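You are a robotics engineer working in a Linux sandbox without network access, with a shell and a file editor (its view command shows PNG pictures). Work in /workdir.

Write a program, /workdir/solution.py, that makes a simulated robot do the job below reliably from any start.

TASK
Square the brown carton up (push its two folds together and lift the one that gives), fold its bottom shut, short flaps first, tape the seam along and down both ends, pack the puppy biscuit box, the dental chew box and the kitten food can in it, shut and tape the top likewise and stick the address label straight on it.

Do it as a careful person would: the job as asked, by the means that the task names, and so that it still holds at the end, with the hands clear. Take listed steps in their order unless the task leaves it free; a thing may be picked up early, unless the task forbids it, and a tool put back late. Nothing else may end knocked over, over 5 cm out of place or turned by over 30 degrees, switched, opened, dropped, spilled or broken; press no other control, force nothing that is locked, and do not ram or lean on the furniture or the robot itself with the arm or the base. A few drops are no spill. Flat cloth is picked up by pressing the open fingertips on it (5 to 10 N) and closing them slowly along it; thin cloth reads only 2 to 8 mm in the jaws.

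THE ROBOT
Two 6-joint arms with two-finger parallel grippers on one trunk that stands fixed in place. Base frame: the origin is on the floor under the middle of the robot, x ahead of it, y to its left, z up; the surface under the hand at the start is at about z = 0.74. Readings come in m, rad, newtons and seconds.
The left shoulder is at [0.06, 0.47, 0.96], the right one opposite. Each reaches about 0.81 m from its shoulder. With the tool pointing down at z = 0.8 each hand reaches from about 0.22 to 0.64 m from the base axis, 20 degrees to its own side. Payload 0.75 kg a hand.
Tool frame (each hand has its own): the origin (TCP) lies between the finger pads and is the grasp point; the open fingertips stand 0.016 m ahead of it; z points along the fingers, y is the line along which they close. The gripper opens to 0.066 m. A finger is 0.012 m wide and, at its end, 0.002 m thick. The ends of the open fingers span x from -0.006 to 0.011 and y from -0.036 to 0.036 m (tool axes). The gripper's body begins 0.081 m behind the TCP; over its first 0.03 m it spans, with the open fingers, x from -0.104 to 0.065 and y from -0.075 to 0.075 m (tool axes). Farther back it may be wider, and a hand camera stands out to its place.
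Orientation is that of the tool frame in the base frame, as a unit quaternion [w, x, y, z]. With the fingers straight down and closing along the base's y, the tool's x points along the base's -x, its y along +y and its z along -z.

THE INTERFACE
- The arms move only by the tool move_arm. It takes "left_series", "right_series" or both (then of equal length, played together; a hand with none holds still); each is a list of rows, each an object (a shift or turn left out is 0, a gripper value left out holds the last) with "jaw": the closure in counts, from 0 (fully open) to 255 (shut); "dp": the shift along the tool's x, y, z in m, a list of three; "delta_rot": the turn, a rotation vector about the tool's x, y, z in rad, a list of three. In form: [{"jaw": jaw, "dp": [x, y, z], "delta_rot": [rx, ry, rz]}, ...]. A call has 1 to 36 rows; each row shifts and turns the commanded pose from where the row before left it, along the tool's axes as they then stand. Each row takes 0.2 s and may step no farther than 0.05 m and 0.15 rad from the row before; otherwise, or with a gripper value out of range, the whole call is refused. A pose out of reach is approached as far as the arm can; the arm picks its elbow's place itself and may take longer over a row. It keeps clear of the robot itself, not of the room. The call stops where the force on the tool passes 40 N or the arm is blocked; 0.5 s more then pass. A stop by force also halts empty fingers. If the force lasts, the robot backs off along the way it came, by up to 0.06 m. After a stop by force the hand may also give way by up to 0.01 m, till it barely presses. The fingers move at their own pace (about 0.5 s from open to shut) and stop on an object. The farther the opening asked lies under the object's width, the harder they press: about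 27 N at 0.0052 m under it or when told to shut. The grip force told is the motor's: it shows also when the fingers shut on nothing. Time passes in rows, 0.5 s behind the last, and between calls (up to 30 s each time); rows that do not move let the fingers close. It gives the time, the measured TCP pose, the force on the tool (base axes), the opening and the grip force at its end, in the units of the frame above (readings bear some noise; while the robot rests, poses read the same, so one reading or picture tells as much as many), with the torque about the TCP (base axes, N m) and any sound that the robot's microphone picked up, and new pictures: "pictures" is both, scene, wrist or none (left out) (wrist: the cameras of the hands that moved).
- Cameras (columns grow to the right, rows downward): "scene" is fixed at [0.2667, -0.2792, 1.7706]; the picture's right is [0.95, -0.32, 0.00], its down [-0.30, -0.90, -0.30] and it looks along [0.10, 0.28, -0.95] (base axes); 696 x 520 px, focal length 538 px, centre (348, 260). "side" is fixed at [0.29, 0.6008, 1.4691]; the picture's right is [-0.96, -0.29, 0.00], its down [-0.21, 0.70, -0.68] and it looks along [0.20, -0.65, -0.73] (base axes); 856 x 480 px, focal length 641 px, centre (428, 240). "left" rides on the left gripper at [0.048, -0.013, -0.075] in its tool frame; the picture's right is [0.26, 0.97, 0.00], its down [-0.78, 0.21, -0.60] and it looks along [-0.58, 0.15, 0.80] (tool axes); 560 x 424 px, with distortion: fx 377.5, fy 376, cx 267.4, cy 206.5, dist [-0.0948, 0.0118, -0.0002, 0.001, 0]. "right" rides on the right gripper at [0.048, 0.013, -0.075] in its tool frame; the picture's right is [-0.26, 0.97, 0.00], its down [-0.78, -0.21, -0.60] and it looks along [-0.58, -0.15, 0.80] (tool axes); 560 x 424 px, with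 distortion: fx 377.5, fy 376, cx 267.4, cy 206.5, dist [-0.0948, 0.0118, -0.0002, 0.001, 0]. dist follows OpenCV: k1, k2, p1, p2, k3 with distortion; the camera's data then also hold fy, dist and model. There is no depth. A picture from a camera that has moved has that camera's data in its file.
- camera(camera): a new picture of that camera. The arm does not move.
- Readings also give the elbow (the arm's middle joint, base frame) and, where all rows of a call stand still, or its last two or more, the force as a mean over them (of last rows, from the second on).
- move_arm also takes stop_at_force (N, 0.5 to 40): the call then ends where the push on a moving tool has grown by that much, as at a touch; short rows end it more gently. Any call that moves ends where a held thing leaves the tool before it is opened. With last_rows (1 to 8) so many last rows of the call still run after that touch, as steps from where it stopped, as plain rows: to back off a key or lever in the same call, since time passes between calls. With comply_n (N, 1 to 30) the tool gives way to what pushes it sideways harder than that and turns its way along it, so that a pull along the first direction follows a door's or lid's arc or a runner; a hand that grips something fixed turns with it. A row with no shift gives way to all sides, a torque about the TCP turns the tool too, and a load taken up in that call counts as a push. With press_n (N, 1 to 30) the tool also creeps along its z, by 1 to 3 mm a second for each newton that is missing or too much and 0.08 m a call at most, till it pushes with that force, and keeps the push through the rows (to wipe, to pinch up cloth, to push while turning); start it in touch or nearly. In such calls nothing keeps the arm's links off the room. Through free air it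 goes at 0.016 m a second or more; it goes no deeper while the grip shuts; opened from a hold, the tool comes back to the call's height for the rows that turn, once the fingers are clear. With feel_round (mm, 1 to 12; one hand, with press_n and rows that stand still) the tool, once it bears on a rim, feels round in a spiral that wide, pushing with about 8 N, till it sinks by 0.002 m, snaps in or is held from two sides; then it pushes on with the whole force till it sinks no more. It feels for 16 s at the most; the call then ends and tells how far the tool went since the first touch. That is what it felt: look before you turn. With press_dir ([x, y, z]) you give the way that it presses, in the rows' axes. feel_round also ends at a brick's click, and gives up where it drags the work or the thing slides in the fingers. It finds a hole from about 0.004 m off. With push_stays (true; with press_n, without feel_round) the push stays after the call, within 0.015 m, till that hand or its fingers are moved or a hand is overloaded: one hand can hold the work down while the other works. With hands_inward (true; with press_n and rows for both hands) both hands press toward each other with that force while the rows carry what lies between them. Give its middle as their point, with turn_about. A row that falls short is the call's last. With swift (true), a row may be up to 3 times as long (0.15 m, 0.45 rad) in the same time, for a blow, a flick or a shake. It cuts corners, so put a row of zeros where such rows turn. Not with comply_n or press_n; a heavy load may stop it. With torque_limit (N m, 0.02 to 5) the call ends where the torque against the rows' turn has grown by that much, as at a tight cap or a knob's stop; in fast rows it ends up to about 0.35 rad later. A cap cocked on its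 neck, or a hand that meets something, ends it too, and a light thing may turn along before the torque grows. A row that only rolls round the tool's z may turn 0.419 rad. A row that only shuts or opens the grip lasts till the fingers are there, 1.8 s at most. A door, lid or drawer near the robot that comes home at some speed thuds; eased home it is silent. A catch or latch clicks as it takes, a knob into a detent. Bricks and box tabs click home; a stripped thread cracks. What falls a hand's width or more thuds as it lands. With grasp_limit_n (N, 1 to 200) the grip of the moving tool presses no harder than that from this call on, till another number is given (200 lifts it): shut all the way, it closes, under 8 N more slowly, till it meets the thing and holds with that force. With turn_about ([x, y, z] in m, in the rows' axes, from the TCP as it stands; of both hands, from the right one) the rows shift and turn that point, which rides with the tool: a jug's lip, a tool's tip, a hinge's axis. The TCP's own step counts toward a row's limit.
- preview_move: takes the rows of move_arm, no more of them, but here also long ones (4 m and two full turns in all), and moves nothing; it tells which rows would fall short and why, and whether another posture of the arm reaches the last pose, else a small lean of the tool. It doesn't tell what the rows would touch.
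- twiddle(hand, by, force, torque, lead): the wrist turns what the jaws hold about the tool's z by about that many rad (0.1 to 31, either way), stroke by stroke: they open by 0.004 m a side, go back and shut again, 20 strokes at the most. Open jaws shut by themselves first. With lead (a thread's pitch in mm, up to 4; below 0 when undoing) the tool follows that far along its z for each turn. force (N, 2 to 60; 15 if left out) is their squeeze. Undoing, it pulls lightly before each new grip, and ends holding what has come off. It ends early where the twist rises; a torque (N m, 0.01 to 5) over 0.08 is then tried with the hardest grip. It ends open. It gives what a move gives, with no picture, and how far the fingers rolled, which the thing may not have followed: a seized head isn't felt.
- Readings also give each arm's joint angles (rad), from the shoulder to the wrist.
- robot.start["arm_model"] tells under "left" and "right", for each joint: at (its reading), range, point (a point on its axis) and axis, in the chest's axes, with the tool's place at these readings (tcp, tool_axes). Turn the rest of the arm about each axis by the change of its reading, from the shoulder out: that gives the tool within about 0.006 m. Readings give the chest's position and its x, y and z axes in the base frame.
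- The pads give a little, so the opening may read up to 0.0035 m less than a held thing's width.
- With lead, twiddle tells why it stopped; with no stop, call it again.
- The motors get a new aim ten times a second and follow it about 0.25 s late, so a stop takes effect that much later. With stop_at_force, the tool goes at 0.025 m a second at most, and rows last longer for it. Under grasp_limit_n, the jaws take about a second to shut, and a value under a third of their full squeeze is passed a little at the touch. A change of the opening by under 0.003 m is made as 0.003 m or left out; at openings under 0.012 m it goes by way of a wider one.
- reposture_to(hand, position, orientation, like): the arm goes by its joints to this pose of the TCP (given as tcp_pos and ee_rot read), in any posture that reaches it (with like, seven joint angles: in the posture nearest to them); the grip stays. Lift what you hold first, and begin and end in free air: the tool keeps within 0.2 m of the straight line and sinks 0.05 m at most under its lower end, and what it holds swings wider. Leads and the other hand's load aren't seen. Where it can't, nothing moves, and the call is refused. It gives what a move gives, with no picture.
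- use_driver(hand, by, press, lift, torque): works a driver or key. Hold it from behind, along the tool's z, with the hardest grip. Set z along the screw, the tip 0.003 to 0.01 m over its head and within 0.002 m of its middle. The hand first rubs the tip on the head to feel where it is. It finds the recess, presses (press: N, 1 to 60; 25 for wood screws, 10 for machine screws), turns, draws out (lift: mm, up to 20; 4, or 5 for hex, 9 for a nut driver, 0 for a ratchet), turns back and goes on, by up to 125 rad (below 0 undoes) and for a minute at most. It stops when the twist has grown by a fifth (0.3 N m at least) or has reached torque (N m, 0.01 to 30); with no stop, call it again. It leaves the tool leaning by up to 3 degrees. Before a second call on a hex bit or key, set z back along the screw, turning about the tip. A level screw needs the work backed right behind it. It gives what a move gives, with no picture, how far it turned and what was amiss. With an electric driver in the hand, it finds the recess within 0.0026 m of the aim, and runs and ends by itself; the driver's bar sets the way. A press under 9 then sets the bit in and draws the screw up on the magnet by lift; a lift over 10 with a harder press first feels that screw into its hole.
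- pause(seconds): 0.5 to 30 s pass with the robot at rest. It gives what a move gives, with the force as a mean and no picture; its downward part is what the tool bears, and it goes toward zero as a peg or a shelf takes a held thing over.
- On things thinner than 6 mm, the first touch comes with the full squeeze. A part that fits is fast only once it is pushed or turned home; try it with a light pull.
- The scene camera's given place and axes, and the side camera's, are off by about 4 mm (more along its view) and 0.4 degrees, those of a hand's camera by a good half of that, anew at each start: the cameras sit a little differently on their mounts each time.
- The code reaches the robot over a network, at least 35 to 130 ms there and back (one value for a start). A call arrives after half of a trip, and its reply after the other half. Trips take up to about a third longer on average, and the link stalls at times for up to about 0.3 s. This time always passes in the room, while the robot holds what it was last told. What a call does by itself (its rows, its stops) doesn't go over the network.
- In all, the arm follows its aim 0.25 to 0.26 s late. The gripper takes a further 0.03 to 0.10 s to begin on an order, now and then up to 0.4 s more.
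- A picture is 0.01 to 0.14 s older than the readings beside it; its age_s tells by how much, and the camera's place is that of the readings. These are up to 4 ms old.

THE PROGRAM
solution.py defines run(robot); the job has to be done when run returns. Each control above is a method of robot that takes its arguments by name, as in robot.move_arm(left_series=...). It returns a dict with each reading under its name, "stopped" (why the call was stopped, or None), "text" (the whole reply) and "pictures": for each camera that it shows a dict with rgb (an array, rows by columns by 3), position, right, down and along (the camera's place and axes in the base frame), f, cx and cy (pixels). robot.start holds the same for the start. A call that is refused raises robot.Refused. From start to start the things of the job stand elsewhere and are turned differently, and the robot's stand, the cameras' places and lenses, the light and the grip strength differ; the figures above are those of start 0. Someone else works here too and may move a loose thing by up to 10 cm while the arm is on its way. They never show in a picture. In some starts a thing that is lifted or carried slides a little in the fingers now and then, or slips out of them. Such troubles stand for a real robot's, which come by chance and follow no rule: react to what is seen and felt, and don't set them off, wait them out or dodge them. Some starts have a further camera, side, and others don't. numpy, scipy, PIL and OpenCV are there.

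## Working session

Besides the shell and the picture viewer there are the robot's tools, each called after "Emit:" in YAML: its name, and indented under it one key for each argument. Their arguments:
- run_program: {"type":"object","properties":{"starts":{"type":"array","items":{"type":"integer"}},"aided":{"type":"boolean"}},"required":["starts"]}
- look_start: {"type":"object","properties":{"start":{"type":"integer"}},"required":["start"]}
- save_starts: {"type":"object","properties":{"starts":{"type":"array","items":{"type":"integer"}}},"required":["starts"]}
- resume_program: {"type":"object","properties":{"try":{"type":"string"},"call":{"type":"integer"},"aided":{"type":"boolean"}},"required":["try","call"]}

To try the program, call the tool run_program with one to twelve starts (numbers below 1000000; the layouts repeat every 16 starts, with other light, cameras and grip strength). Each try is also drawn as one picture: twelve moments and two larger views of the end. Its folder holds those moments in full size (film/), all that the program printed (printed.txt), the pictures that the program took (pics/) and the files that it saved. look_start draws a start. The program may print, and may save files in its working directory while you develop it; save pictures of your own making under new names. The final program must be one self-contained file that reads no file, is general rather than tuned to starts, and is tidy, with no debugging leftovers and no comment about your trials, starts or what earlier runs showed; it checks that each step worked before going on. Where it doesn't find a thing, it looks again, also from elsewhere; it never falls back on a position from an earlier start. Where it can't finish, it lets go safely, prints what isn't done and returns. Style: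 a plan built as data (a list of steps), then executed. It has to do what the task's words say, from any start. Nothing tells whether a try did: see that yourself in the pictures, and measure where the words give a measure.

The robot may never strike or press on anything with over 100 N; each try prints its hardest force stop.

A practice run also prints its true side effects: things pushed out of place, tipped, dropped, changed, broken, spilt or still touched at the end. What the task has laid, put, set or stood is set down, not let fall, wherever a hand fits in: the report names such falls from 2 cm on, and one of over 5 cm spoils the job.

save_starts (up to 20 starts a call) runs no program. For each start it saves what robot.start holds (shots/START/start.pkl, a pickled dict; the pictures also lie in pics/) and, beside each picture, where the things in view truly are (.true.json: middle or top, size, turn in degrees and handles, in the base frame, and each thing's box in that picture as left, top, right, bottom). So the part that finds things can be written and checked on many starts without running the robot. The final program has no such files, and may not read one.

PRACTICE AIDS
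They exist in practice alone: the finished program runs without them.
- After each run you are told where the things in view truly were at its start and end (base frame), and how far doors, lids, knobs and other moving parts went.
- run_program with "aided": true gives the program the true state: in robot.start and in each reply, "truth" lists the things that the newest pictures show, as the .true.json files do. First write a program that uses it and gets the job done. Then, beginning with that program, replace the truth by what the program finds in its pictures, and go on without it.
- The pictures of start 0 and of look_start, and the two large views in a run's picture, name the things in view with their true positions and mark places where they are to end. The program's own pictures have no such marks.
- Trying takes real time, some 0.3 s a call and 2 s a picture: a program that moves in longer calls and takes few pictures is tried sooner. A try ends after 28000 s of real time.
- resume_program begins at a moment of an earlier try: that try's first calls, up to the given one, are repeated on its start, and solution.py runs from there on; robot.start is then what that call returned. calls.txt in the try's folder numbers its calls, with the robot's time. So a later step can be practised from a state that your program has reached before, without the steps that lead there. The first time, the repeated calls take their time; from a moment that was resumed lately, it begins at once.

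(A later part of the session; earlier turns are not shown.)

```bash
cd /workdir && ls runs/132_start1 | head -30; ls runs/132_start1/pics | tail -22; grep -n "LABEL_LENGTH\|FEEDER" src/*.py | head; sed -n '/^def label/,/^$/p' src/d_things.py; grep -n "address" runs/132_start1/log.txt | head -5
```

```text
calls.txt
film
film.png
grip151.pkl
grip438.pkl
log.txt
look106.pkl
look116.pkl
look136.pkl
look138.pkl
look156.pkl
look184.pkl
look189.pkl
look213.pkl
look217.pkl
look227.pkl
look229.pkl
look243.pkl
look245.pkl
look256.pkl
look269.pkl
look274.pkl
look278.pkl
look280.pkl
look294.pkl
look296.pkl
look30.pkl
look306.pkl
look319.pkl
look324.pkl
523_scene.json
523_scene.png
524_side.json
524_side.png
526_left.json
526_left.png
531_scene.json
531_scene.png
532_side.json
532_side.png
534_left.json
534_left.png
535_scene.json
535_scene.png
536_side.json
536_side.png
538_left.json
538_left.png
543_scene.json
543_scene.png
544_side.json
544_side.png
src/d_things.py:10:LABEL_LENGTH, LABEL_WIDTH, FEEDER_HEIGHT = 0.114, 0.076, 0.075
src/d_things.py:153:    x, y, z = LABEL_LENGTH / 2, LABEL_WIDTH / 2, FEEDER_HEIGHT
src/f_scripts.py:483:    grip = tip([LABEL_BITE - LABEL_LENGTH / 2, 0, FEEDER_HEIGHT], R)
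src/f_scripts.py:484:    hanging = Thing(label.name, [block((-0.045, 0.04), (-0.04, 0.04), (0, FEEDER_HEIGHT))], 0, mass=0)
src/f_scripts.py:487:        return K @ tip([x + LABEL_BITE - LABEL_LENGTH / 2, LABEL_LANE, carton.top + z], R)
src/g_steps.py:261:    stuck.state, stuck.lift = vec(0, 0, 0), carton.top - FEEDER_HEIGHT
def label():
    x, y, z = LABEL_LENGTH / 2, LABEL_WIDTH / 2, FEEDER_HEIGHT
    return Thing("address label", [block((-x, x), (-y, y), (z, z + 0.0005), "white"),
                                   block((-0.033, 0.085), (-0.06, 0.06), (0, z), "dark")], 2 * math.pi, 0.3,
                 halo=[block((-x - 0.009, x), (-y - 0.009, y + 0.009), (z - 0.013, z + 0.013)),
                       block((-0.04, 0.092), (-0.067, 0.067), (0, z + 0.007))])

4:  see[30] address labe q0.58/3 [570,154] 0 err[-5,7] 0.2 z0.815 t0
339:STEP 13 take the address label [476] t=1076.9
340:  see[480] address labe q0.64/1 [572,155] 0 err[-3,8] 0.2 z0.815 t0
342:  see[482] address labe q0.51/1 [568,161] 1 err[-7,14] 1.1 z0.815 t0
346:  see[492] address labe q0.66/1 [572,155] 1 err[-3,8] 0.9 z0.815 t0
```

```bash
cd /workdir && cat src/d_things.py
```

```text
# ---------------------------------------------------------------- the things and how they are found

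LONG, WIDE, HIGH, FLAP, BOARD = 0.24, 0.17, 0.101, 0.086, 0.004
SHORT_HINGE, LONG_HINGE = 0.047, 0.051
TAPE_TAIL = 0.045
ROLLER, ROLLER_RADIUS = vec(0.238, -0.031, 0.029), 0.0125
GUN_PLATE = [block((0.058, 0.16), (-0.017, 0.045), (0, 0.003))]
LABEL_LENGTH, LABEL_WIDTH, FEEDER_HEIGHT = 0.114, 0.076, 0.075
CHANCE, FINEST = 0.2, 0.0007
CORNERS = np.array(list(itertools.product((-1, 1), repeat=3)) * 2)
OCTAGONS = np.array([(math.cos(a), math.sin(a), z) for a in np.arange(8) * math.pi / 4 for z in (-1, 1)])


class Thing:
    """A rigid thing that stands at the state x, y, yaw. It looks the same after each period of yaw.

    Its halo is room round its thin parts that the hands keep out of.
    """

    def __init__(self, name, parts, period, sure=0.45, mass=0.1, centre=(0, 0, 0.02), halo=()):
        self.name, self.own, self.period, self.sure, self.mass, self.centre = name, parts, period, sure, mass, centre
        self.state, self.lift, self.spread = None, 0.0, vec(0.008, 0.008, 0.1 if period else 0)
        self.doubts, self.halo = [], halo

    def shape(self, state):
        return placed(shifted(spot(*state[:3]), self.lift * Z), self.own)

    def variants(self, state):
        """Other states worth a try, too far off to be reached by small changes."""
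        return []

    @property
    def parts(self):
        return [] if self.state is None else self.shape(self.state)

    @property
    def frame(self):
        return spot(*self.state[:3])

    def move_to(self, T):
        self.state[:3] = T[0, 3], T[1, 3], math.atan2(T[1, 0], T[0, 0])

    def at(self, x, y, yaw):
        """The same thing at another place."""
        other = copy.deepcopy(self)
        other.state[:3] = x, y, yaw
        return other

    def fall(self, T, lift):
        """It has dropped from about the pose T on to something lift high."""
        self.doubt()
        self.move_to(T)
        self.lift = lift

    def doubt(self):
        """Before its state is changed: till it is seen again, it may also have stayed as it is."""
        doubts, self.doubts = self.doubts, []
        self.doubts = [copy.deepcopy(self)] + doubts


class Good(Thing):
    """A box or a can that is to be packed, if it can be, at the slot (x, y) of the carton."""

    def __init__(self, name, size, colour, slot):
        (x, y, z), self.size, self.colour, self.slot = vec(*size) / 2, vec(*size), colour, slot
        if x == y:
            super().__init__(name, [drum(0, 0, x, (0, 1.3 * z), colour), drum(0, 0, x, (1.3 * z, 2 * z))], 0, 0.55)
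        elif x == z:
            super().__init__(name, placed(pose(z * Z, rx(math.pi / 2)), [drum(0, 0, x, (-y, y), colour)]), math.pi)
        else:
            super().__init__(name, [block((-x, x), (-y, y), (0, 2 * z), colour)], math.pi)

    def fall(self, T, lift):
        """It may have landed on its side; a can then points any way."""
        super().fall(T, lift)
        for turn in (0,) if self.period else (-1, 0, 1):
            self.doubts.append(Good(self.name, self.size[[0, 2, 1]], self.colour, self.slot))
            self.doubts[-1].state, self.doubts[-1].lift = self.state + turn * Z, lift


class Carton(Thing):
    """The state is x, y, yaw, the angle between its walls and the angles of the upper flaps.

    Walls and flaps are counted round from the +x end, so the even ones are the short ones.
    """

    def __init__(self):
        super().__init__("brown carton", None, 2 * math.pi, 0.42)
        self.stance, self.loose = "lying", ()
        self.spread = vec(0.008, 0.008, 0.06, 0, 0, 0, 0, 0)

    @property
    def middle(self):
        """The height of the middle of the walls while it stands."""
        return LONG_HINGE + (FLAP if self.stance == "on flaps" else BOARD / 2)

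    @property
    def top(self):
        """The height of its shut top."""
        return self.middle + LONG_HINGE + BOARD / 2

    def body(self, state):
        if self.stance != "lying":
            return shifted(spot(*state[:3]), self.middle * Z)
        return spot(*state[:3]) @ pose(R=rx(math.pi / 2)) @ pose(WIDE / 2 * rz(state[3])[:, 0] + BOARD * Y)

    def shape(self, state):
        a, b = LONG / 2 * X, WIDE / 2 * rz(state[3])[:, 0]
        lower, parts = math.pi / 2 if self.stance == "on bottom" else 0, []
        for k, (centre, along) in enumerate(((a, b), (b, -a), (-a, -b), (-b, a))):
            half = np.linalg.norm(along)
            wall = pose(centre, rz(math.atan2(along[1], along[0]))) @ pose(-BOARD / 2 * Y)
            parts.append(Part(wall, vec(half, BOARD / 2, HIGH / 2), "card", False))
            for up, angle in ((1, state[4 + k]), (-1, lower)):
                hinge = wall @ pose(up * (LONG_HINGE if k % 2 else SHORT_HINGE) * Z, rx(-up * angle))
                parts.append(Part(hinge @ pose(up * FLAP / 2 * Z), vec(half - 0.003, BOARD / 2, FLAP / 2), "card", False))
        return placed(self.body(state), parts)

    def flap(self, k, angle=None):
        """The part that is an upper flap, as it stands or at an angle in degrees."""
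        return self.shape(self.state if angle is None else np.where(np.arange(8) == 4 + k, rad(angle), self.state))[3 * k + 1]

    def expect(self, flaps=None, skew=None, loose=()):
        """Tell the angles (degrees) that it should have now, and for some of them the others that they may have."""
        if flaps is not None:
            self.state[4:] = rad(flaps)
        if skew is not None:
            self.state[3] = rad(skew)
        self.loose, self.spread[3:] = loose, 0
        for k, _ in loose:
            self.spread[k] = 0.06 if k == 3 else 0.12

    def surrounds(self, point):
        x, y, _ = apply(inv(self.frame), point)
        return self.stance == "on bottom" and abs(x) < LONG / 2 and abs(y) < WIDE / 2

    def variants(self, state):
        return [[np.where(np.arange(8) == k, rad(angle), state) for angle in angles] for k, angles in self.loose
                if angles]


def gun():
    return Thing("tape gun", placed(pose(0.029 * Z), [
        block((-0.055, 0.072), (-0.011, 0.011), (-0.014, 0.014), "red"),
        drum(0.132, 0.030, 0.054, (-0.024, 0.024), "orange"), drum(0.132, 0.030, 0.037, (-0.024, 0.026), "red"),
        drum(ROLLER[0], ROLLER[1], ROLLER_RADIUS, (-0.025, 0.025), "dark")]),
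        2 * math.pi, mass=0.45, centre=(0.12, 0.02, 0.029))


def label():
    x, y, z = LABEL_LENGTH / 2, LABEL_WIDTH / 2, FEEDER_HEIGHT
    return Thing("address label", [block((-x, x), (-y, y), (z, z + 0.0005), "white"),
                                   block((-0.033, 0.085), (-0.06, 0.06), (0, z), "dark")], 2 * math.pi, 0.3,
                 halo=[block((-x - 0.009, x), (-y - 0.009, y + 0.009), (z - 0.013, z + 0.013)),
                       block((-0.04, 0.092), (-0.067, 0.067), (0, z + 0.007))])


def outline(solid, eye):
    """Points along the parts' edges: the part's number, and the point and the edge's direction in its frame."""
    step, found = np.clip(solid.half.max() / 12, 0.004, 0.009), []
    for k, half in enumerate(solid.half):
        edges = []
        if solid.round[k]:
            angles = np.linspace(0, 2 * math.pi, math.ceil(2 * math.pi * half[0] / step), endpoint=False)
            ring = np.column_stack([np.cos(angles), np.sin(angles), 0 * angles])
            edges += [((ring + up * Z) * half, np.cross(Z, ring)) for up in (-1, 1)]
            x, y, _ = apply(inv(solid.T[k]), eye)
            flank = math.acos(min(1, half[0] / math.hypot(x, y)))
            lines = [(2, rz(math.atan2(y, x) + side * flank)[:, 0]) for side in (-1, 1)]
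        else:
            lines = [(axis, np.roll(vec(0, u, v), axis)) for axis in range(3) for u in (-1, 1) for v in (-1, 1)]
        for axis, corner in lines:
            count, way = int(2 * half[axis] / step), np.eye(3)[axis]
            marks = (2 * np.arange(count)[:, None] + 1) / max(count, 1) - 1
            edges.append(((corner + marks * way) * half, np.tile(way, (count, 1))))
        points, ways = (np.vstack(column) for column in zip(*edges))
        found.append((np.full(len(points), k), points, ways))
    return (np.concatenate(column) for column in zip(*found))


def evidence(view, solids, others, reach):
    """For each edge point of solids[0] in sight: how much the picture looks like that edge at each step across it,
    and by how many steps the edge moves across in the further solids. A step is a pixel, or more from close by."""
    solid, eye = solids[0], view.T[:3, 3]
    part, local, way = outline(solid, eye)
    points = np.einsum("nij,nj->ni", solid.T[part, :3, :3], local) + solid.T[part, :3, 3]
    px, far = view.project(points), np.linalg.norm(points - eye, axis=1)
    along = view.project(points + 0.001 * np.einsum("nij,nj->ni", solid.T[part, :3, :3], way)) - px
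    keep = (sample(view.clear, px[None])[0] > 0) & ((points - eye) @ view.T[:3, 2] > 0.02)
    keep &= np.linalg.norm(along, axis=1) * far > 0.0003 * view.f[0]
    for blocker in [solid] + others:
        keep[keep] = blocker.entries(eye, unit(points[keep] - eye)).min(0) > far[keep] - 0.0006
    if keep.sum() < 4:
        return None
    grain = max(1, FINEST * view.f[0] / np.median(far[keep]))
    part, local, px, along = part[keep], local[keep], px[keep], grain * unit(along[keep])
    across = along @ np.array([[0, 1], [-1, 0]])
    moves = [((view.project(np.einsum("nij,nj->ni", s.T[part, :3, :3], local) + s.T[part, :3, 3]) - px) * across).sum(1)
             / grain ** 2 for s in solids]
    line = px[:, None] + np.arange(-reach - 3, reach + 4)[:, None] * across[:, None]
    tone = np.log(sum(sample(view.rgb, line + shift * along[:, None]).astype(np.float32) for shift in (-1.5, 0, 1.5)) + 60)
    step = np.linalg.norm(tone[:, 4:-2] - tone[:, 2:-4], axis=2) + 1e-6
    peak = maximum_filter1d(step, 5)
    value = step ** 2 / (peak ** 2 + 0.1 ** 2)
    shown = {colour: view.shows(colour, line) for colour in set(solid.colour)}
    for side, window in ((-1, slice(0, -6)), (1, slice(6, None))):
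        entries = solid.entries(eye, view.rays(px + 3 * side * across) @ view.T[:3, :3].T)
        beside = np.where(np.isfinite(entries.min(0)), solid.colour[entries.argmin(0)], "")
        for colour, shows in shown.items():
            inside, outside = beside == colour, (beside == "") & (solid.colour[part] == colour) & (colour != "any")
            value[inside] *= 0.2 + 0.8 * shows[inside, window]
            value[outside] *= 1 - 0.6 * shows[outside, window]
    clear = sample(view.clear, line) > 0
    value[~(clear[:, :-6] & clear[:, 6:])] = CHANCE
    return value, np.array(moves).T[:, 1:]


def agreement(shape, state, views, others):
    """By how much the pictures show a shape's edges better than chance, summed, and how well on average."""
    found = [evidence(view, [Solid(shape(state))], others, 2) for view in views]
    values = np.concatenate([value.max(1) for value, _ in filter(None, found)] + [np.zeros(10)])
    return (values - 1.5 * CHANCE).sum(), values.mean()


def fit(shape, start, spread, views, others, levels=((1, 2.5), (0.4, 1.3), (0.15, 0.8))):
    """The state near the start at which the shape's edges lie best on those of the pictures."""
    state, free, random = start.copy(), np.flatnonzero(spread), np.random.default_rng(0)
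    for width, blur in levels:
        solids = [Solid(shape(state + 0.02 * change)) for change in np.vstack([0 * spread, np.diag(spread)[free]])]
        reach = round(4 + 36 * width)
        found = list(filter(None, (evidence(view, solids, others, reach) for view in views)))
        if not found:
            break
        value, moves = (np.vstack(column) for column in zip(*found))
        value = gaussian_filter1d(value, blur, mode="nearest") * math.sqrt(blur) - CHANCE
        rows = np.tile(np.arange(len(value), dtype=np.float32), (120, 1))
        moves, best, gone = (moves / 0.02).astype(np.float32), np.zeros(len(free)), (state - start)[free] / spread[free]
        for size in width * np.geomspace(1.5, 0.08, 6 + 2 * len(free)):
            tries = best + size * random.normal(size=(120, len(free))) * (random.random((120, len(free))) < 0.5)
            tries[0] = best
            score = cv2.remap(value, tries.astype(np.float32) @ moves.T + reach, rows, cv2.INTER_LINEAR).sum(1)
            best = tries[np.argmax(score - 0.5 * ((tries + gone) ** 2).sum(1))]
        state[free] += best * spread[free]
    return state


def showing(views, colour, points):
    """For each row of a table of points, the share of them that the pictures show in a colour."""
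    shown, seen = np.zeros((2, len(points)))
    for view in views:
        px = view.project(points)
        clear = sample(view.clear, px) * ((points - view.T[:3, 3]) @ view.T[:3, 2] > 0.02)
        shown, seen = shown + (view.shows(colour, px) * clear).sum(1), seen + clear.sum(1)
    return shown / (seen + points.shape[1])


def coloured(parts):
    return [part for part in parts if part.colour not in ("any", "dark")]


def silhouetting(thing, views, some_state):
    """A function that tells for a state how much more the thing's silhouettes hold of its colours than of others."""
    colour = "+".join(sorted({part.colour for part in coloured(thing.shape(some_state))}))
    tints = []
    for view in views:
        px = np.stack(np.meshgrid(*[np.arange(0, size, 4) for size in view.clear.shape[::-1]]), -1)
        tint = view.shows(colour.replace("+white", ""), px) - 0.5
        if "+white" in colour:
            tint = 2 * np.maximum(tint, 0) + 0.3 * view.shows(colour, px) - 0.3
        tints.append(tint * sample(view.clear, px))

    def held(state):
        solid, total = Solid([part for part in thing.shape(state) if part.colour != "dark"]), 0
        corners = np.where(solid.round[:, None, None], OCTAGONS, CORNERS) * solid.half[:, None]
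        corners = corners @ solid.T[:, :3, :3].transpose(0, 2, 1) + solid.T[:, None, :3, 3]
        for view, tint in zip(views, tints):
            mask, middle = np.zeros(tint.shape, np.uint8), corners.mean((0, 1)) - view.T[:3, 3]
            if middle @ view.T[:3, 2] > 0.03:
                for hull, own in zip((view.project(corners) / 4).round().astype(np.int32), solid.colour):
                    cv2.fillConvexPoly(mask, cv2.convexHull(hull), int(own != "any"))
                total += tint[mask > 0].sum() * np.linalg.norm(middle) / view.f[0]
        return total

    return held


def climb(score, state, spread, steps):
    """A better state by random steps that get smaller. Returns its score and the state."""
    random, best = np.random.default_rng(0), score(state)
    for size in np.geomspace(1, 0.2, steps):
        other = state + size * spread * random.normal(size=len(state)) * (random.random(len(state)) < 0.6)
        best, state = max((best, state), (score(other), other), key=lambda pair: pair[0])
    return best, state


def likely_states(thing, state, views, reach, turn):
    """A few states within a reach and a turn of a state, at which the pictures show the thing's colours."""
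    parts = coloured(placed(inv(spot(*state[:3])), thing.shape(state)))
    points = np.random.default_rng(0).permutation(skin(parts, 0.02))[:24]
    colour = "+".join(sorted({part.colour for part in parts})).replace("+white", "")
    places = np.array(list(itertools.product(*(np.arange(c - r, c + r, 0.012) for c, r in zip(state, reach)), [TABLE])))
    span = min(2 * turn, thing.period)
    yaws = state[2] + span * np.linspace(-0.5, 0.5, math.ceil(span / 0.4) + 1)
    scores = np.array([showing(views, colour, places[:, None] + points @ rz(yaw).T) for yaw in yaws])
    states = [state, *itertools.chain(*thing.variants(state))]
    for _ in range(12):
        k, n = np.unravel_index(scores.argmax(), scores.shape)
        states.append(np.concatenate([places[n, :2], [yaws[k]], state[3:]]))
        scores[max(k - 1, 0):k + 2, np.linalg.norm(places - places[n], axis=1) < 0.045] = -1
    score, spread = silhouetting(thing, views, state), thing.spread * np.where(np.arange(len(state)) == 3, 5, 2.5)
    for steps, keep in ((30, 6), (100, 4)):
        found, states = sorted((climb(score, state, spread, steps) for state in states), key=lambda pair: -pair[0]), []
        for _, state in found:
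            if len(states) < keep and all((np.abs(state - other) > 1.5 * spread).any() for other in states):
                states.append(state)
    return states


def best_views(views, parts, count=5):
    """The pictures that show the most of some parts."""
    points = skin(parts, 0.03)

    def shown(view):
        depth = (points - view.T[:3, 3]) @ view.T[:3, 2]
        return (sample(view.clear, view.project(points)[None])[0] * (depth > 0.02) / np.maximum(depth, 0.3)).sum()

    return sorted(views, key=shown, reverse=True)[:count]


def refine(thing, state, views, others):
    """The thing's best state near a state, how strongly the pictures speak for it and how well it fits."""
    views = best_views(views, thing.shape(state))
    if thing.variants(state):
        state = fit(thing.shape, state, thing.spread, views, others, ((1, 2.5), (0.3, 1.0)))
        for k in range(len(thing.variants(state))):
            state = max([state] + thing.variants(state)[k], key=lambda s: agreement(thing.shape, s, views, others))
    state = fit(thing.shape, state, thing.spread, views, others)
    return (state, *agreement(thing.shape, state, views, others))


def search(thing, views, others, near, reach, turn):
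    """As refine, for the thing's best state where it is believed to be, or else round there or round near."""
    found = [] if near is not None else [refine(thing, thing.state, views, others)]
    if found and found[0][2] >= thing.sure + 0.12:
        return found[0]

    def credible(state, _, quality):
        """Another place has to show the thing clearly better, and very well where something else is believed to be."""
        if found and found[0][2] >= thing.sure and np.linalg.norm((state - found[0][0])[:2]) > 0.05:
            return quality > max(found[0][2] + 0.15, 0.65)
        return quality > 0.7 or all(other.distances(skin(thing.shape(state), 0.02)).min() > -0.01 for other in others)

    rivals = [refine(thing, state, views, others)
              for state in likely_states(thing, thing.state if near is None else near, views, reach, turn)]
    return max(found + [rival for rival in rivals if credible(*rival)] or [(None, -math.inf, 0)],
               key=lambda result: result[1])


def locate(thing, views, others, near=None, reach=(0.12, 0.12), turn=0.6):
    """Find a thing in pictures and settle the doubts about it. Returns whether it was found."""
    others = [Solid(others)] if others else []
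    found = [(guess, *search(guess, views, others, near, reach, turn)) for guess in [thing] + thing.doubts]
    guess, state, _, quality = max(found, key=lambda result: result[2])
    if quality >= thing.sure:
        vars(thing).update(vars(guess), state=state, doubts=[])
    return quality >= thing.sure


def table_edge(views):
    """How far ahead the table's grey top begins, behind its wooden rim."""
    xs = np.arange(0.17, 0.34, 0.003)
    lines = np.array([[(x, y, TABLE) for y in np.linspace(-0.45, 0.3, 60)] for x in xs])
    return xs[np.argmax(showing(views, "grey", lines + 0.006 * X) * showing(views, "card", lines - 0.005 * X))]
```

```bash
cd /workdir && cat src/c_eyes.py; cat dev/hooks.py | head -150
```

```text
# ---------------------------------------------------------------- the cameras

# Bounds of log(red / green), log(green / blue) and log(brightness), each against the picture's greys.
COLOURS = {"card": ((0.10, 0.60), (0.17, 1.20), (-1.8, 9)), "orange": ((0.28, 1.20), (0.33, 9), (-1.5, 9)),
           "red": ((0.62, 9), (-0.3, 0.45), (-2, 9)), "green": ((-9, -0.22), (-9, 9), (-2, 9)),
           "purple": ((-0.1, 9), (-9, -0.18), (-2, 9)), "white": ((-0.13, 0.13), (-0.15, 0.17), (0.2, 9)),
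           "grey": ((-0.10, 0.10), (-0.12, 0.14), (-0.6, 0.3)), "dark": ((-0.2, 0.12), (-0.3, 0.15), (-9, -0.3)),
           "any": ((-9, 9), (-9, 9), (-9, 9))}
FINGERTIPS = np.array([(0.0027, side * 0.0333, TIP) for side in (-1, 1)])


class View:
    """A picture with its camera: T is the camera's pose (right, down, along) in the base frame."""

    def __init__(self, camera, data):
        self.camera, self.rgb = camera, np.ascontiguousarray(data["rgb"], np.uint8)
        u, _, vt = np.linalg.svd(np.column_stack([data["right"], data["down"], data["along"]]))
        self.T = self.read_pose = pose(data["position"], u @ vt)
        self.f, self.c = vec(data["f"], data.get("fy", data["f"])), vec(data["cx"], data["cy"])
        self.dist = np.asarray(data.get("dist", np.zeros(5)), float)
        self.clear = np.ones(self.rgb.shape[:2], np.uint8)
        self.joints, self.lag, self.maps = None, None, {}

    def project(self, pts):
        q = (pts - self.T[:3, 3]) @ self.T[:3, :3]
        n = q[..., :2] / np.maximum(q[..., 2:], 1e-3)
        r2 = np.minimum(n[..., :1] ** 2 + n[..., 1:] ** 2, 2.0)
        return n * (1 + self.dist[0] * r2 + self.dist[1] * r2 * r2) * self.f + self.c

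    def rays(self, px):
        """Unit rays through pixels, in the camera's axes."""
        n = bent = (px - self.c) / self.f
        for _ in range(6):
            r2 = (n * n).sum(-1, keepdims=True)
            n = bent / (1 + self.dist[0] * r2 + self.dist[1] * r2 * r2)
        return unit(np.concatenate([n, np.ones_like(n[..., :1])], -1))

    def hide(self, pts, rim):
        """Mark where a convex piece of the robot blocks the picture, with a rim of some pixels."""
        pts = pts[(pts - self.T[:3, 3]) @ self.T[:3, 2] > 0.01]
        if len(pts) > 2:
            hull = cv2.convexHull(self.project(pts).astype(np.int32))
            cv2.fillConvexPoly(self.clear, hull, 0)
            cv2.polylines(self.clear, [hull], True, 0, 2 * rim)

    def shows(self, colour, px):
        """How well a table of pixels shows a colour, or one of several joined by +, from 0 to 1."""
        if colour not in self.maps:
            r, g, b = np.log(cv2.blur(self.rgb, (3, 3)) + np.float32(8)).transpose(2, 0, 1)
            tones = np.stack([r - g, g - b, np.maximum(r, g)])
            some = tones[:, ::4, ::4][:, (self.clear[::4, ::4] > 0) & (g[::4, ::4] > math.log(70))]
            some = some[:, (np.abs(some[0]) < 0.12) & (np.abs(some[1] - 0.04) < 0.15)]
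            tones -= (np.median(some, axis=1) if some.shape[1] > 200 else vec(0, 0.04, 5))[:, None, None]
            inside = [np.minimum.reduce([np.minimum(tone - low, high - tone) for tone, (low, high) in
                                         zip(tones, COLOURS[name])]) for name in colour.split("+")]
            self.maps[colour] = (255 * np.clip(0.5 + np.max(inside, axis=0) / 0.08, 0, 1)).astype(np.uint8)
        return sample(self.maps[colour], px) / np.float32(255)


def sample(image, px):
    """An image's values at a table of pixels; 0 outside it."""
    return cv2.remap(image, np.ascontiguousarray(px, np.float32), None, cv2.INTER_LINEAR)


class Eyes:
    """The cameras, and how they and the arms' joints truly stand against their readings."""

    def __init__(self, robot):
        self.robot = robot
        start = {camera: View(camera, data) for camera, data in robot.link.start["pictures"].items()}
        self.fixed = [camera for camera in start if camera not in HANDS]
        self.mount = {hand: inv(robot.arm[hand].read_pose) @ start[hand].T for hand in HANDS}
        self.trim = {camera: np.eye(4) for camera in start}

    def shoot(self, camera):
        view = View(camera, self.robot.link.camera(camera=camera)["pictures"][camera])
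        if camera in HANDS:
            arm = self.robot.arm[camera]
            view.joints, view.lag = arm.joints, arm.weight_lag(arm.joints)
        view.T = self.place(view)
        for hand, arm in self.robot.arm.items():
            if hand != camera:
                for part in arm_parts(hand, arm.true_joints, arm.width):
                    view.hide(skin([part], 0.05), 5)
            elif arm.width > OPEN - 0.003:
                for finger in np.split(fingers(arm.width), 2):
                    view.hide(apply(arm.pose, np.vstack([finger, finger + 0.004 * X])), 12)
            else:
                view.clear[round(view.project(apply(arm.pose, TIP * Z))[1]) - 12:] = 0
        return view

    def place(self, view):
        """Where the camera truly was for a picture."""
        T = view.read_pose @ self.trim[view.camera]
        if view.camera not in HANDS:
            return T
        error = self.robot.arm[view.camera].error(view.lag)
        return forward(view.camera, view.joints + error)[0] @ inv(forward(view.camera, view.joints)[0]) @ T

    def poses(self, hand, eye, target):
        """Tool poses, one for each roll, that show the target in the part of the picture above the fingers."""
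        ahead = aim(target - eye, x=vec(0.01, -1, 0.02))
        return [pose(eye, ahead @ rz(roll) @ rx(rad(-11))) @ inv(self.mount[hand])
                for roll in rad(np.arange(0, 360, 15))]

    def calibrate(self, views):
        """Adjust the cameras' mounts and the joints so that the pictures agree, and show the fingertips where they are."""
        track, seen_in, rays = tracks(views)
        tips = {hand: fingertip_rays([view for view in views if view.camera == hand], self.mount[hand]) for hand in HANDS}
        spread = np.concatenate([np.repeat([0.002, 0.004] if camera in HANDS else [0.005, 0.007], 3)
                                 for camera in self.trim] + [np.repeat([0.04, 0.6, 0.006], 6)] * 2)

        def misses(p, weight):
            for camera, twist in zip(self.trim, p.reshape(-1, 6)):
                self.trim[camera] = pose(twist[:3], rot(twist[3:]))
            for arm, values in zip(self.robot.arm.values(), p[-36:].reshape(2, 3, 6)):
                arm.zero, arm.flex, arm.play = values
            T = np.array([self.place(view) for view in views])[seen_in]
            way, eye = np.einsum("nij,nj->ni", T[:, :3, :3], rays), T[:, :3, 3]
            across = (np.eye(3) - way[:, :, None] * way[:, None, :]) * weight[:, None, None]
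            firsts = np.flatnonzero(np.diff(track, prepend=-1))
            points = np.linalg.solve(np.add.reduceat(across, firsts) + 1e-9 * np.eye(3),
                                     np.add.reduceat(across @ eye[..., None], firsts))[..., 0]
            local = np.einsum("nji,nj->ni", T[:, :3, :3], points[track] - eye)
            return 400 * np.cross(unit(local), rays)[:, :2], np.linalg.norm(local, axis=1)

        def residuals(p, weight, trust):
            miss = misses(p, weight)[0] * trust[:, None]
            beside = [400 * np.cross(unit(apply(inv(self.mount[hand] @ self.trim[hand]), FINGERTIPS)), tips[hand])
                      for hand in HANDS]
            return np.concatenate([miss.ravel(), np.ravel(beside), p / spread])

        p, weight = np.zeros(len(spread)), np.ones(len(track))
        for scale in (30, 20, 12, 8, 5, 3, 2, 1.5, 1, 1):
            miss, depth = misses(p, weight)
            trust = 1 / (1 + (miss ** 2).sum(1) / scale ** 2)
            weight = (trust / np.maximum(depth, 0.1)) ** 2
            r = np.array([residuals(q, weight, trust * 2 / scale) for q in np.vstack([p, p + 1e-5 * np.eye(len(p))])])
            J = (r[1:] - r[0]) / 1e-5
            p = p - np.linalg.solve(J @ J.T, J @ r[0])
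        if (np.linalg.norm(misses(p, weight)[0], axis=1) < 1.5).sum() < 400:
            raise Failure("the pictures do not agree well enough to calibrate the arms")
        for view in views:
            view.T = self.place(view)
        for arm in self.robot.arm.values():
            arm.stay()


def fingertip_rays(views, mount):
    """The rays to the open fingertips, whose edges stay in all of a hand's pictures."""
    tones = np.log(np.array([cv2.GaussianBlur(view.rgb, (0, 0), 1) for view in views], np.float32).sum(-1) + 30)
    edges, view, found = np.sqrt(np.median(np.hypot(*np.gradient(tones, axis=(1, 2))), axis=0)), copy.copy(views[0]), []
    view.T = mount
    for end in FINGERTIPS:
        corners = [end + vec(x * (0.006 + 0.15 * back), math.copysign(y * (0.002 + 0.42 * back), end[1]), -back)
                   for x in (-1, 1) for y in (0, 1) for back in (0, 0.03)]
        hull = cv2.convexHull((16 * (view.project(np.array(corners)) - view.project(end) + 35)).astype(np.int32))
        pattern = cv2.polylines(np.zeros((71, 71), np.uint8), [hull], True, 255, 1, cv2.LINE_AA, 4)
        window = cv2.getRectSubPix(edges.astype(np.float32), (131, 131), view.project(end).tolist())
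        shift = cv2.minMaxLoc(cv2.matchTemplate(window, pattern.astype(np.float32), cv2.TM_CCOEFF_NORMED))[3]
        found.append(view.project(end) + shift - 30)
    return view.rays(np.array(found))


def tracks(views):
    """Features that several views show: for each sighting the feature's number, the view's number and the ray."""
    sift, features = cv2.SIFT_create(1200, contrastThreshold=0.02), []
    for view in views:
        marks, looks = sift.detectAndCompute(cv2.cvtColor(view.rgb, cv2.COLOR_RGB2GRAY), view.clear)
        if len(marks) < 10:
            raise Failure("a camera shows nothing")
        features.append((view.rays(np.array([mark.pt for mark in marks])), np.sqrt(looks / looks.sum(1)[:, None])))
    parent = {}

    def root(sighting):
        while parent.setdefault(sighting, sighting) != sighting:
            sighting = parent[sighting]
        return sighting

    for (i, (rays_i, looks_i)), (j, (rays_j, looks_j)) in itertools.combinations(enumerate(features), 2):
        like = looks_i @ looks_j.T
        own, best = np.arange(len(like)), like.argmax(1)
        first, mutual = like[own, best], like.argmax(0)[best] == own
        like[own, best] = 0
        own = own[mutual & (1 - first < 0.64 * (1 - like.max(1)))]
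        if len(own) < 12:
            continue
        flat = [rays[:, :2] / rays[:, 2:] for rays in (rays_i[own], rays_j[best[own]])]
        fitting = cv2.findEssentialMat(*flat, np.eye(3), cv2.RANSAC, 0.999, 1 / 400)[1]
        if fitting is not None and fitting.sum() >= 12:
            for k in own[fitting.ravel() > 0]:
                parent[root((i, k))] = root((j, best[k]))
    groups = {}
    for sighting in list(parent):
        groups.setdefault(root(sighting), []).append(sighting)
    groups = [group for group in groups.values() if len({i for i, _ in group}) == len(group)]
    if len(groups) < 100:
        raise Failure("the pictures have too little in common to calibrate the arms")
    sightings = [(n, i, features[i][0][k]) for n, group in enumerate(groups) for i, k in group]
    return (np.array(column) for column in zip(*sightings))


# ======== development hooks
import pickle, builtins, time, zlib, base64, traceback
np.set_printoptions(suppress=True, precision=3, linewidth=220)
_log = open('log.txt', 'w')
def print(*a, **k):
    builtins.print(*a, file=_log, **k); _log.flush()
def mm(v): return str(np.round(1000 * np.asarray(v)).astype(int).tolist()).replace(' ', '')
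def ints(v): return str(np.round(np.asarray(v)).astype(int).tolist()).replace(' ', '')
class Link:
    def __init__(s, robot, n=0): s._r = robot; s.start = robot.start; s.n = n; s.Refused = robot.Refused; s.last = robot.start; s.truth = {}; s.t = 0; s.seen = {}; s.sounds = []
    def __getattr__(s, name):
        f = getattr(s._r, name)
        def call(**k):
            r = f(**k); s.n += 1; s.t = r.get('time', s.t)
            if name != 'camera': s.truth = {}; s.last = r
            s.truth.update({t['name']: t for t in r.get('truth', [])})
            for n, t in s.truth.items():
                if 'centre' in t and not n.startswith('brown carton'):
                    c = vec(*t['centre'])
                    if n in s.seen and np.linalg.norm(c - s.seen[n]) > 0.012 and c[2] < 0.79 and s.seen[n][2] < 0.79: print(f'   MOVED [{s.n}] {n} {mm(s.seen[n])}->{mm(c)}')
                    s.seen[n] = c
            for l in r['text'].split('\n'):
                if name != 'camera' and ':' in l and not any(w in l.split(':')[0] for w in ('time','tcp_pos','ee_rot','wrist_force','moment','width','finger_force','joint angles','elbow','chest','allow a turn','stops so far','mean force','truth')):
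                    if l.startswith('heard'): s.sounds.append(l[7:40])
                    else: print('   TXT', s.n, l[:150])
            return r
        return call
def carton_truth(T):
    o = ''
    if 'brown carton' in T: c = T['brown carton']; o = f"C{mm(c['centre'])} y{c['yaw']:.0f} t{c['tilt']} "
    w = [t['now'] for n, t in sorted(T.items()) if n.startswith('brown carton') and n.endswith('wall') and 'now' in t and 'back' not in n]
    if w: o += f'wall={w[0]:.0f} ' if w[0] > 5 else f'wall={w[0]:.1f} '
    for n, t in sorted(T.items()):
        if n.startswith('brown carton') and n.endswith('flap') and abs(t['now']) > 2.5: o += ''.join(w[0] for w in n.split()[2:4]) + f"={t['now']:.0f} "
    return o
def versus(job, thing):
    T = job.robot.link.truth
    if thing.name == 'brown carton':
        P = np.array([p.T[:3, 3] for p in thing.parts]); d = []
        for n, t in T.items():
            if n == 'brown carton' or n.startswith('brown carton') and n.endswith('wall'): e = P[::3] - t['centre']; d.append(e[np.linalg.norm(e, axis=1).argmin()])
        o = f'{mm(thing.state[:2])} {ints(deg(thing.state[2:]))}'
        if d: o += f' err{mm(np.mean(d, 0))}'
        if 'brown carton' in T: o += f" {wrap(deg(thing.state[2]) - T['brown carton']['yaw'], 90):.1f}"
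        return o + ' | ' + carton_truth(T)
    t = T.get('red tape gun' if 'gun' in thing.name else thing.name); o = f'{mm(thing.state[:2])} {deg(thing.state[2]):.0f}'
    if t is None: return o
    c = t['handles'][0] if 'gun' in thing.name else t['centre']
    return o + f" err{mm(thing.state[:2] - c[:2])} {wrap(deg(thing.state[2]) - t['yaw'], 90):.1f} z{c[2]} t{t.get('tilt')}"
JOB = []
def packed(v): return {k: cv2.imencode('.jpg', x, [1, 97])[1] if k == 'rgb' else cv2.imencode('.png', x)[1] if k == 'clear' else x for k, x in v.__dict__.items() if k != 'maps'}
_refine, _locate, _weigh, _move, _find, _survey = refine, locate, Job.weigh, Robot.move, Job.find, Job.survey
QS = []
def refine(*a):
    r = _refine(*a); QS.append(r[1:]); return r
def locate(thing, views, *a, **k):
    QS.clear(); j = JOB[0]; before = thing.state is not None and pickle.loads(pickle.dumps(snapshot(j))); ok = _locate(thing, views, *a, **k)
    print(f"  see[{j.robot.link.n}] {thing.name[:12]} q{max(QS)[1]:.2f}/{len(QS)} " + (versus(j, thing) if ok else 'NOT FOUND ' + carton_truth(j.robot.link.truth)))
    if KEEP or not ok: pickle.dump(dict(views=[packed(v) for v in views], truth=j.robot.link.truth, name=thing.name, state=snapshot(j), before=before), open(f'look{j.robot.link.n}.pkl', 'wb'))
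    return ok
def weigh(s, write, choices, *a, **k):
    c, v = _weigh(s, write, choices, *a, **k)
    print(f"  plan {getattr(write, 'func', write).__name__} {c:.1f}", ' '.join(f'{n}:{x}' for n, x in v.items() if x != choices[n][0])); return c, v
MARKS = {}; SPLIT = SNAP = False; SPLITS = (); NOW = [0]
def move(s, *legs, **k):
    if (SPLIT or NOW[0] in SPLITS) and len(legs) > 1: return all([move(s, l, **k) for l in legs])
    try: return _move(s, *legs, **k)
    finally:
        if legs[0].get('speed') != 1:
            L = s.link; hs = [h for h in HANDS if s.arm[h].push.any() or any(h in l or h in l.get('jaws', ()) for l in legs)]
            g, extra = L.truth.get('red tape gun'), ''
            if g and s.right.load.thing is JOB[0].gun and g['centre'][2] > 0.82:
                G = s.right.pose @ inv(s.right.load.grip); h = vec(*g['handles'][0]); d = unit(vec(*g['centre']) - h); e = G[:3, :3] @ unit([0.094, 0.0168, 0])
                P = h + rot(np.cross(e, d)) @ G[:3, :3] @ (ROLLER - 0.029 * Z); K = inv(JOB[0].carton.frame)
                if 'brown carton' in L.truth:
                    c = L.truth['brown carton']; yaw = JOB[0].carton.state[2]; yaw += rad(wrap(c['yaw'] - deg(yaw), 90)); o = vec(*c['centre']) - JOB[0].carton.frame[:3, 3]
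                    K = inv(pose(vec(*c['centre']) - np.sign(o @ rz(yaw)[:, 1]) * 0.087 * rz(yaw)[:, 1] + 0.053 * Z, rz(yaw)))
                print(f"   g[{L.n}] goal{mm(apply(K, apply(s.right.goal, s.right.load.touch)))} m{mm(K[:3, :3] @ s.right.miss)} true{mm(apply(K, P))} off{mm(K[:3, :3] @ s.right.offset)} p{np.linalg.norm(s.right.push):.0f} F{ints(K[:3, :3] @ L.last['right_wrist_force'])} w{1000 * s.right.width:.0f} lm{mm(s.left.miss)}", ','.join(L.sounds)); L.sounds.clear(); hs = None
            if hs is not None: print(f"   .[{L.n}]", ' '.join(f"{h[0]}{mm(apply(s.arm[h].goal, s.arm[h].load.touch))} m{mm(s.arm[h].miss)} F{ints(L.last[h + '_wrist_force'])} w{1000 * s.arm[h].width:.0f}" for h in hs if h in legs[-1] or h in legs[-1].get('jaws', ()) or h in legs[-1].get('push', ()) or not any(o in legs[-1] or o in legs[-1].get('jaws', ()) for o in HANDS)), carton_truth(L.truth), ','.join(L.sounds)); L.sounds.clear()
            MARKS[f'c{L.n}'] = pickle.loads(pickle.dumps(snapshot(JOB[0])))
            if SNAP: L.camera(camera=JOB[0].eyes.fixed[-1])
Job.weigh, Robot.move = weigh, move
_measure_grip = measure_grip
def measure_grip(job):
    state = _measure_grip(job); grip = gun_grip(*state); job.robot.link.camera(camera='scene'); g = job.robot.link.truth.get('red tape gun'); G = job.robot.right.pose @ inv(grip)
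    print(f"  grip[{job.robot.link.n}] {mm(grip[:3, 3])} {state[0]:.1f} sw{state[3]:.1f} q{max(QS[-5:])[1]:.2f}", g and f"err handle{mm(apply(G, 0.029 * Z) - g['handles'][0])} centre{mm(apply(G, [0.094, 0.0168, 0.029]) - g['centre'])}")
    pickle.dump(dict(views=[packed(v) for v in job.views], truth=job.robot.link.truth, tool=job.robot.right.pose, state=snapshot(job)), open(f'grip{job.robot.link.n}.pkl', 'wb'))
    return state
def snapshot(job):
    return dict(things=[{k: v for k, v in t.__dict__.items() if k not in ('own', 'doubts', 'halo')} for t in [job.carton, job.gun, job.label] + job.goods], names=[t.name for t in job.things], edge=job.edge, gun_place=job.gun_place,
                arms={h: {k: v for k, v in a.__dict__.items() if k != 'load'} for h, a in job.robot.arm.items()}, loads={h: (a.load.thing and a.load.thing.name, {k: v for k, v in a.load.__dict__.items() if k not in ('thing', 'parts')}) for h, a in job.robot.arm.items()}, grip_limit=job.robot.grip_limit, trim=job.eyes.trim, mount=job.eyes.mount, fixed=job.eyes.fixed, n=job.robot.link.n)
def restore(job, S):
    for t, d in zip([job.carton, job.gun, job.label] + job.goods, S['things']): t.__dict__.update({k: v for k, v in d.items() if k not in ('slot', 'sure', 'mass', 'centre', 'halo')})
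    job.things = [t for t in job.things if t.name in S['names']]; job.edge = S['edge']; job.gun_place = S.get('gun_place', job.gun.frame); job.furnish()
    for h in HANDS: job.robot.arm[h].__dict__.update(S['arms'][h])
    for h, (name, d) in S.get('loads', {}).items():
        l = job.robot.arm[h].load; l.__dict__.update(d); l.thing = next((t for t in job.things if t.name == name), None); l.parts = placed(inv(l.grip), l.thing.own) if l.thing else []
    job.robot.grip_limit = S.get('grip_limit', FULL_GRIP)
    job.eyes.trim, job.eyes.mount, job.eyes.fixed = S['trim'], S['mount'], S['fixed']
KEEP, FIRST, LAST, STATE0 = True, 0, 99, None
def run(robot):
    S = pickle.loads(zlib.decompress(base64.b64decode(STATE0))) if STATE0 else None
    link = Link(robot, S['n'] if S else 0)
    if S:
        pics = {c: dict(rgb=np.zeros((4, 4, 3)), right=X, down=Y, along=Z, position=Z, f=1, cx=1, cy=1) for c in HANDS}
        link.start = dict(robot.start, pictures=pics)
    job = Job(link); JOB.append(job); states = {}
    if S: restore(job, S)
    try:
        if 'experiment' in globals(): experiment(job)
        for k, step in enumerate(PLAN):
            if not FIRST <= k <= LAST: continue
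            if k: states[k] = pickle.loads(pickle.dumps(snapshot(job))); pickle.dump(states, open('state.pkl', 'wb'))
            NOW[0] = k; print(f'STEP {k} {step.what} [{link.n}] t={link.t}')
            if not carry_out(job, step._replace(done=lambda job, done=step.done: done(job) or print('  CHECK FAILED'))): print('NOT DONE', step.what); break
        else:
            states[min(LAST, len(PLAN) - 1) + 1] = snapshot(job); pickle.dump(states, open('state.pkl', 'wb')); print('ALL DONE')
    except Exception:
        print(traceback.format_exc()[-1500:])
    pickle.dump({**states, **MARKS}, open('state.pkl', 'wb'))
    print(f'END [{link.n}] t={link.t}')
```

```bash
cd /workdir && sed -n 1,12p runs/132_start1/log.txt | cut -c1-200; cat dev/v2.py | head -30; python3 dev/v2.py 132_start1/look504@012 132_start1/look506@0; ls runs/132_start1/film
```

```text
STEP 0 find the things [0] t=0
  see[30] brown carton q0.68/1 [462,-107] [91,178,0,0,0,0] err[3,6,0] 0.8 | C[460,-113,742] y-90 t0 wall=2.0 
  see[30] tape gun q0.81/4 [385,-535] 5 err[3,6] -0.4 z0.769 t0
  see[30] address labe q0.58/3 [570,154] 0 err[-5,7] 0.2 z0.815 t0
  see[30] puppy biscui q0.78/2 [480,93] 71 err[-1,7] 0.6 z0.759 t0
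  see[30] dental chew  q0.87/2 [312,227] -85 err[-1,4] 1.5 z0.756 t0
  see[30] kitten food  q0.85/4 [317,91] 0 err[0,4] 13.0 z0.759 t0
STEP 1 square the carton up [30] t=55.2
  plan scripts 0.9 along:0.035 left_tilt:15 right_tilt:15 left_roll:-1 slide:0.07
  plan squaring 0.9 along:0.035 left_tilt:15 right_tilt:15 left_roll:-1 slide:0.07
  see[33] brown carton q0.60/1 [457,-106] [90,178,0,0,0,0] err[-4,7,0] -0.1 | C[460,-113,742] y-90 t0 wall=2.0 
   .[34] l[422,28,762] m[0,0,0] F[0,0,1] w0 r[420,-398,772] m[-1,0,1] F[0,0,2] w24 C[460,-113,742] y-90 t0 wall=2.0  
exec(open('/workdir/dev/off.py').read())
ims=[]
for f in sys.argv[1:]:
    f,_,ks=f.partition('@'); d=pickle.load(open('/workdir/runs/'+f+'.pkl','rb')); V=[view_of(v) for v in d['views']]
    ims+=[cv2.resize(V[int(k)].rgb[...,::-1],(520,390)) for k in ks or '0']
sheet(ims,3)
00_0s.png
01_82s.png
02_167s.png
03_253s.png
04_489s.png
05_638s.png
06_715s.png
07_775s.png
08_934s.png
09_1077s.png
10_1123s.png
11_1142s.png
```

View /workdir/v/m.png

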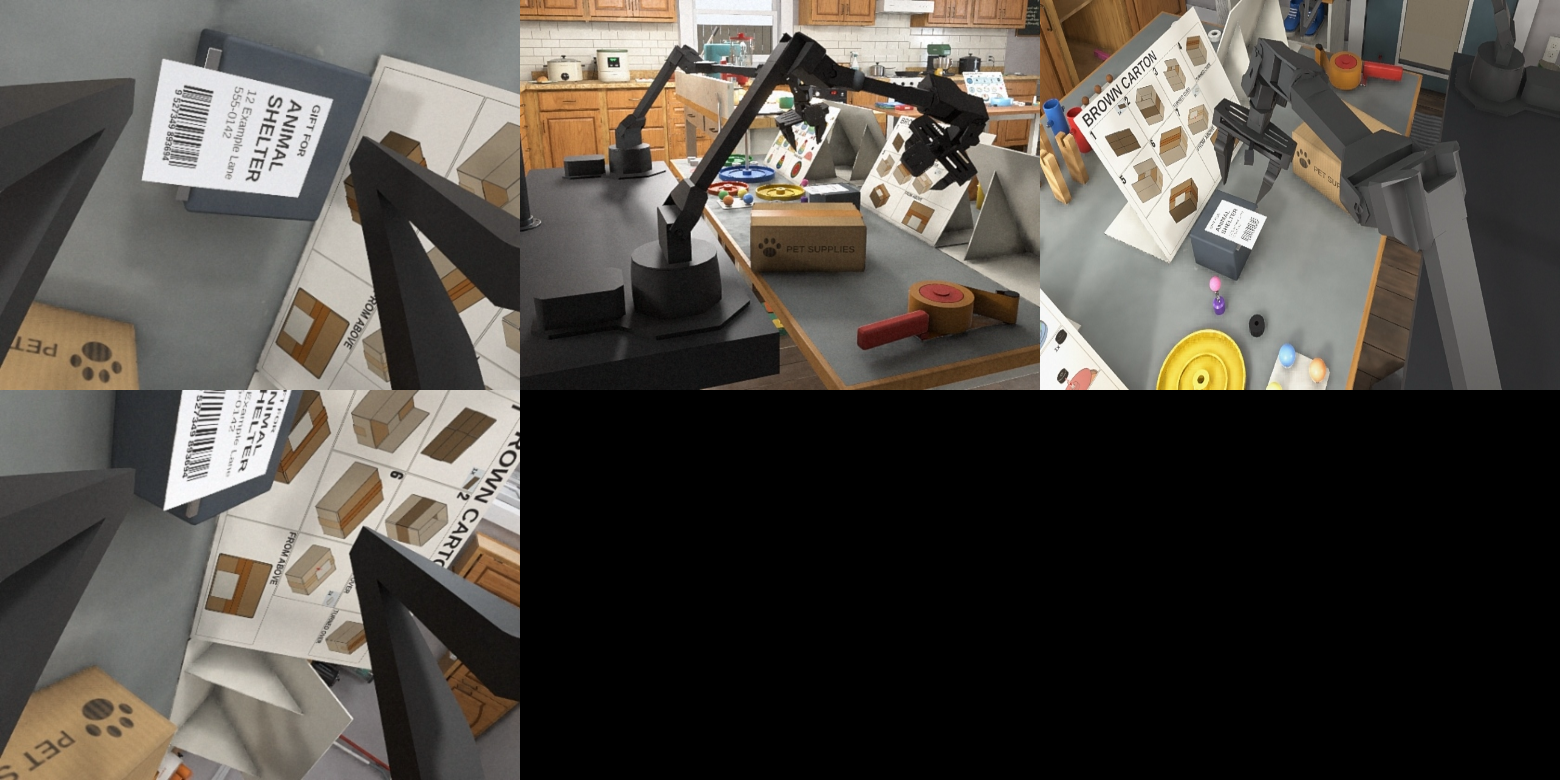

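```bash
cd /workdir && for f in runs/1[23]*/log.txt runs/11[5-9]*/log.txt; do awk -v f=$f '/^STEP 13/{s=1} s&&/address labe/&&!/STEP/{a=a" "$7$8} /^STEP 14/{if(s)print f,a; s=0}' $f; done | sed 's/runs.//; s/.log.txt//' | cut -c1-120 | tail -40
```

```text
121_start1 
124_start2 
124_start8 
130_start10  err[2,-1]0.4 err[4,-6]0.7
130_start13  err[-2,-3]-0.8 err[-4,-3]-0.7
130_start15  err[-3,9]-0.1 err[-6,8]0.6
130_start5  err[0,6]0.4 err[-3,6]1.0
132_start14  err[2,-1]0.3 err[5,-4]0.6
132_start19  err[-4,-10]-1.6 err[1,-10]-0.9
132_start20  err[4,-2]-0.4 err[4,-4]-0.4
132_start22  err[5,5]0.1 err[6,3]1.1
132_start28  err[-3,-3]-0.0 err[-8,-1]0.8
132_start7  err[-4,0]-0.6 err[-1,-3]-0.4
132_start9  err[4,5]0.4 err[8,-2]0.8
```

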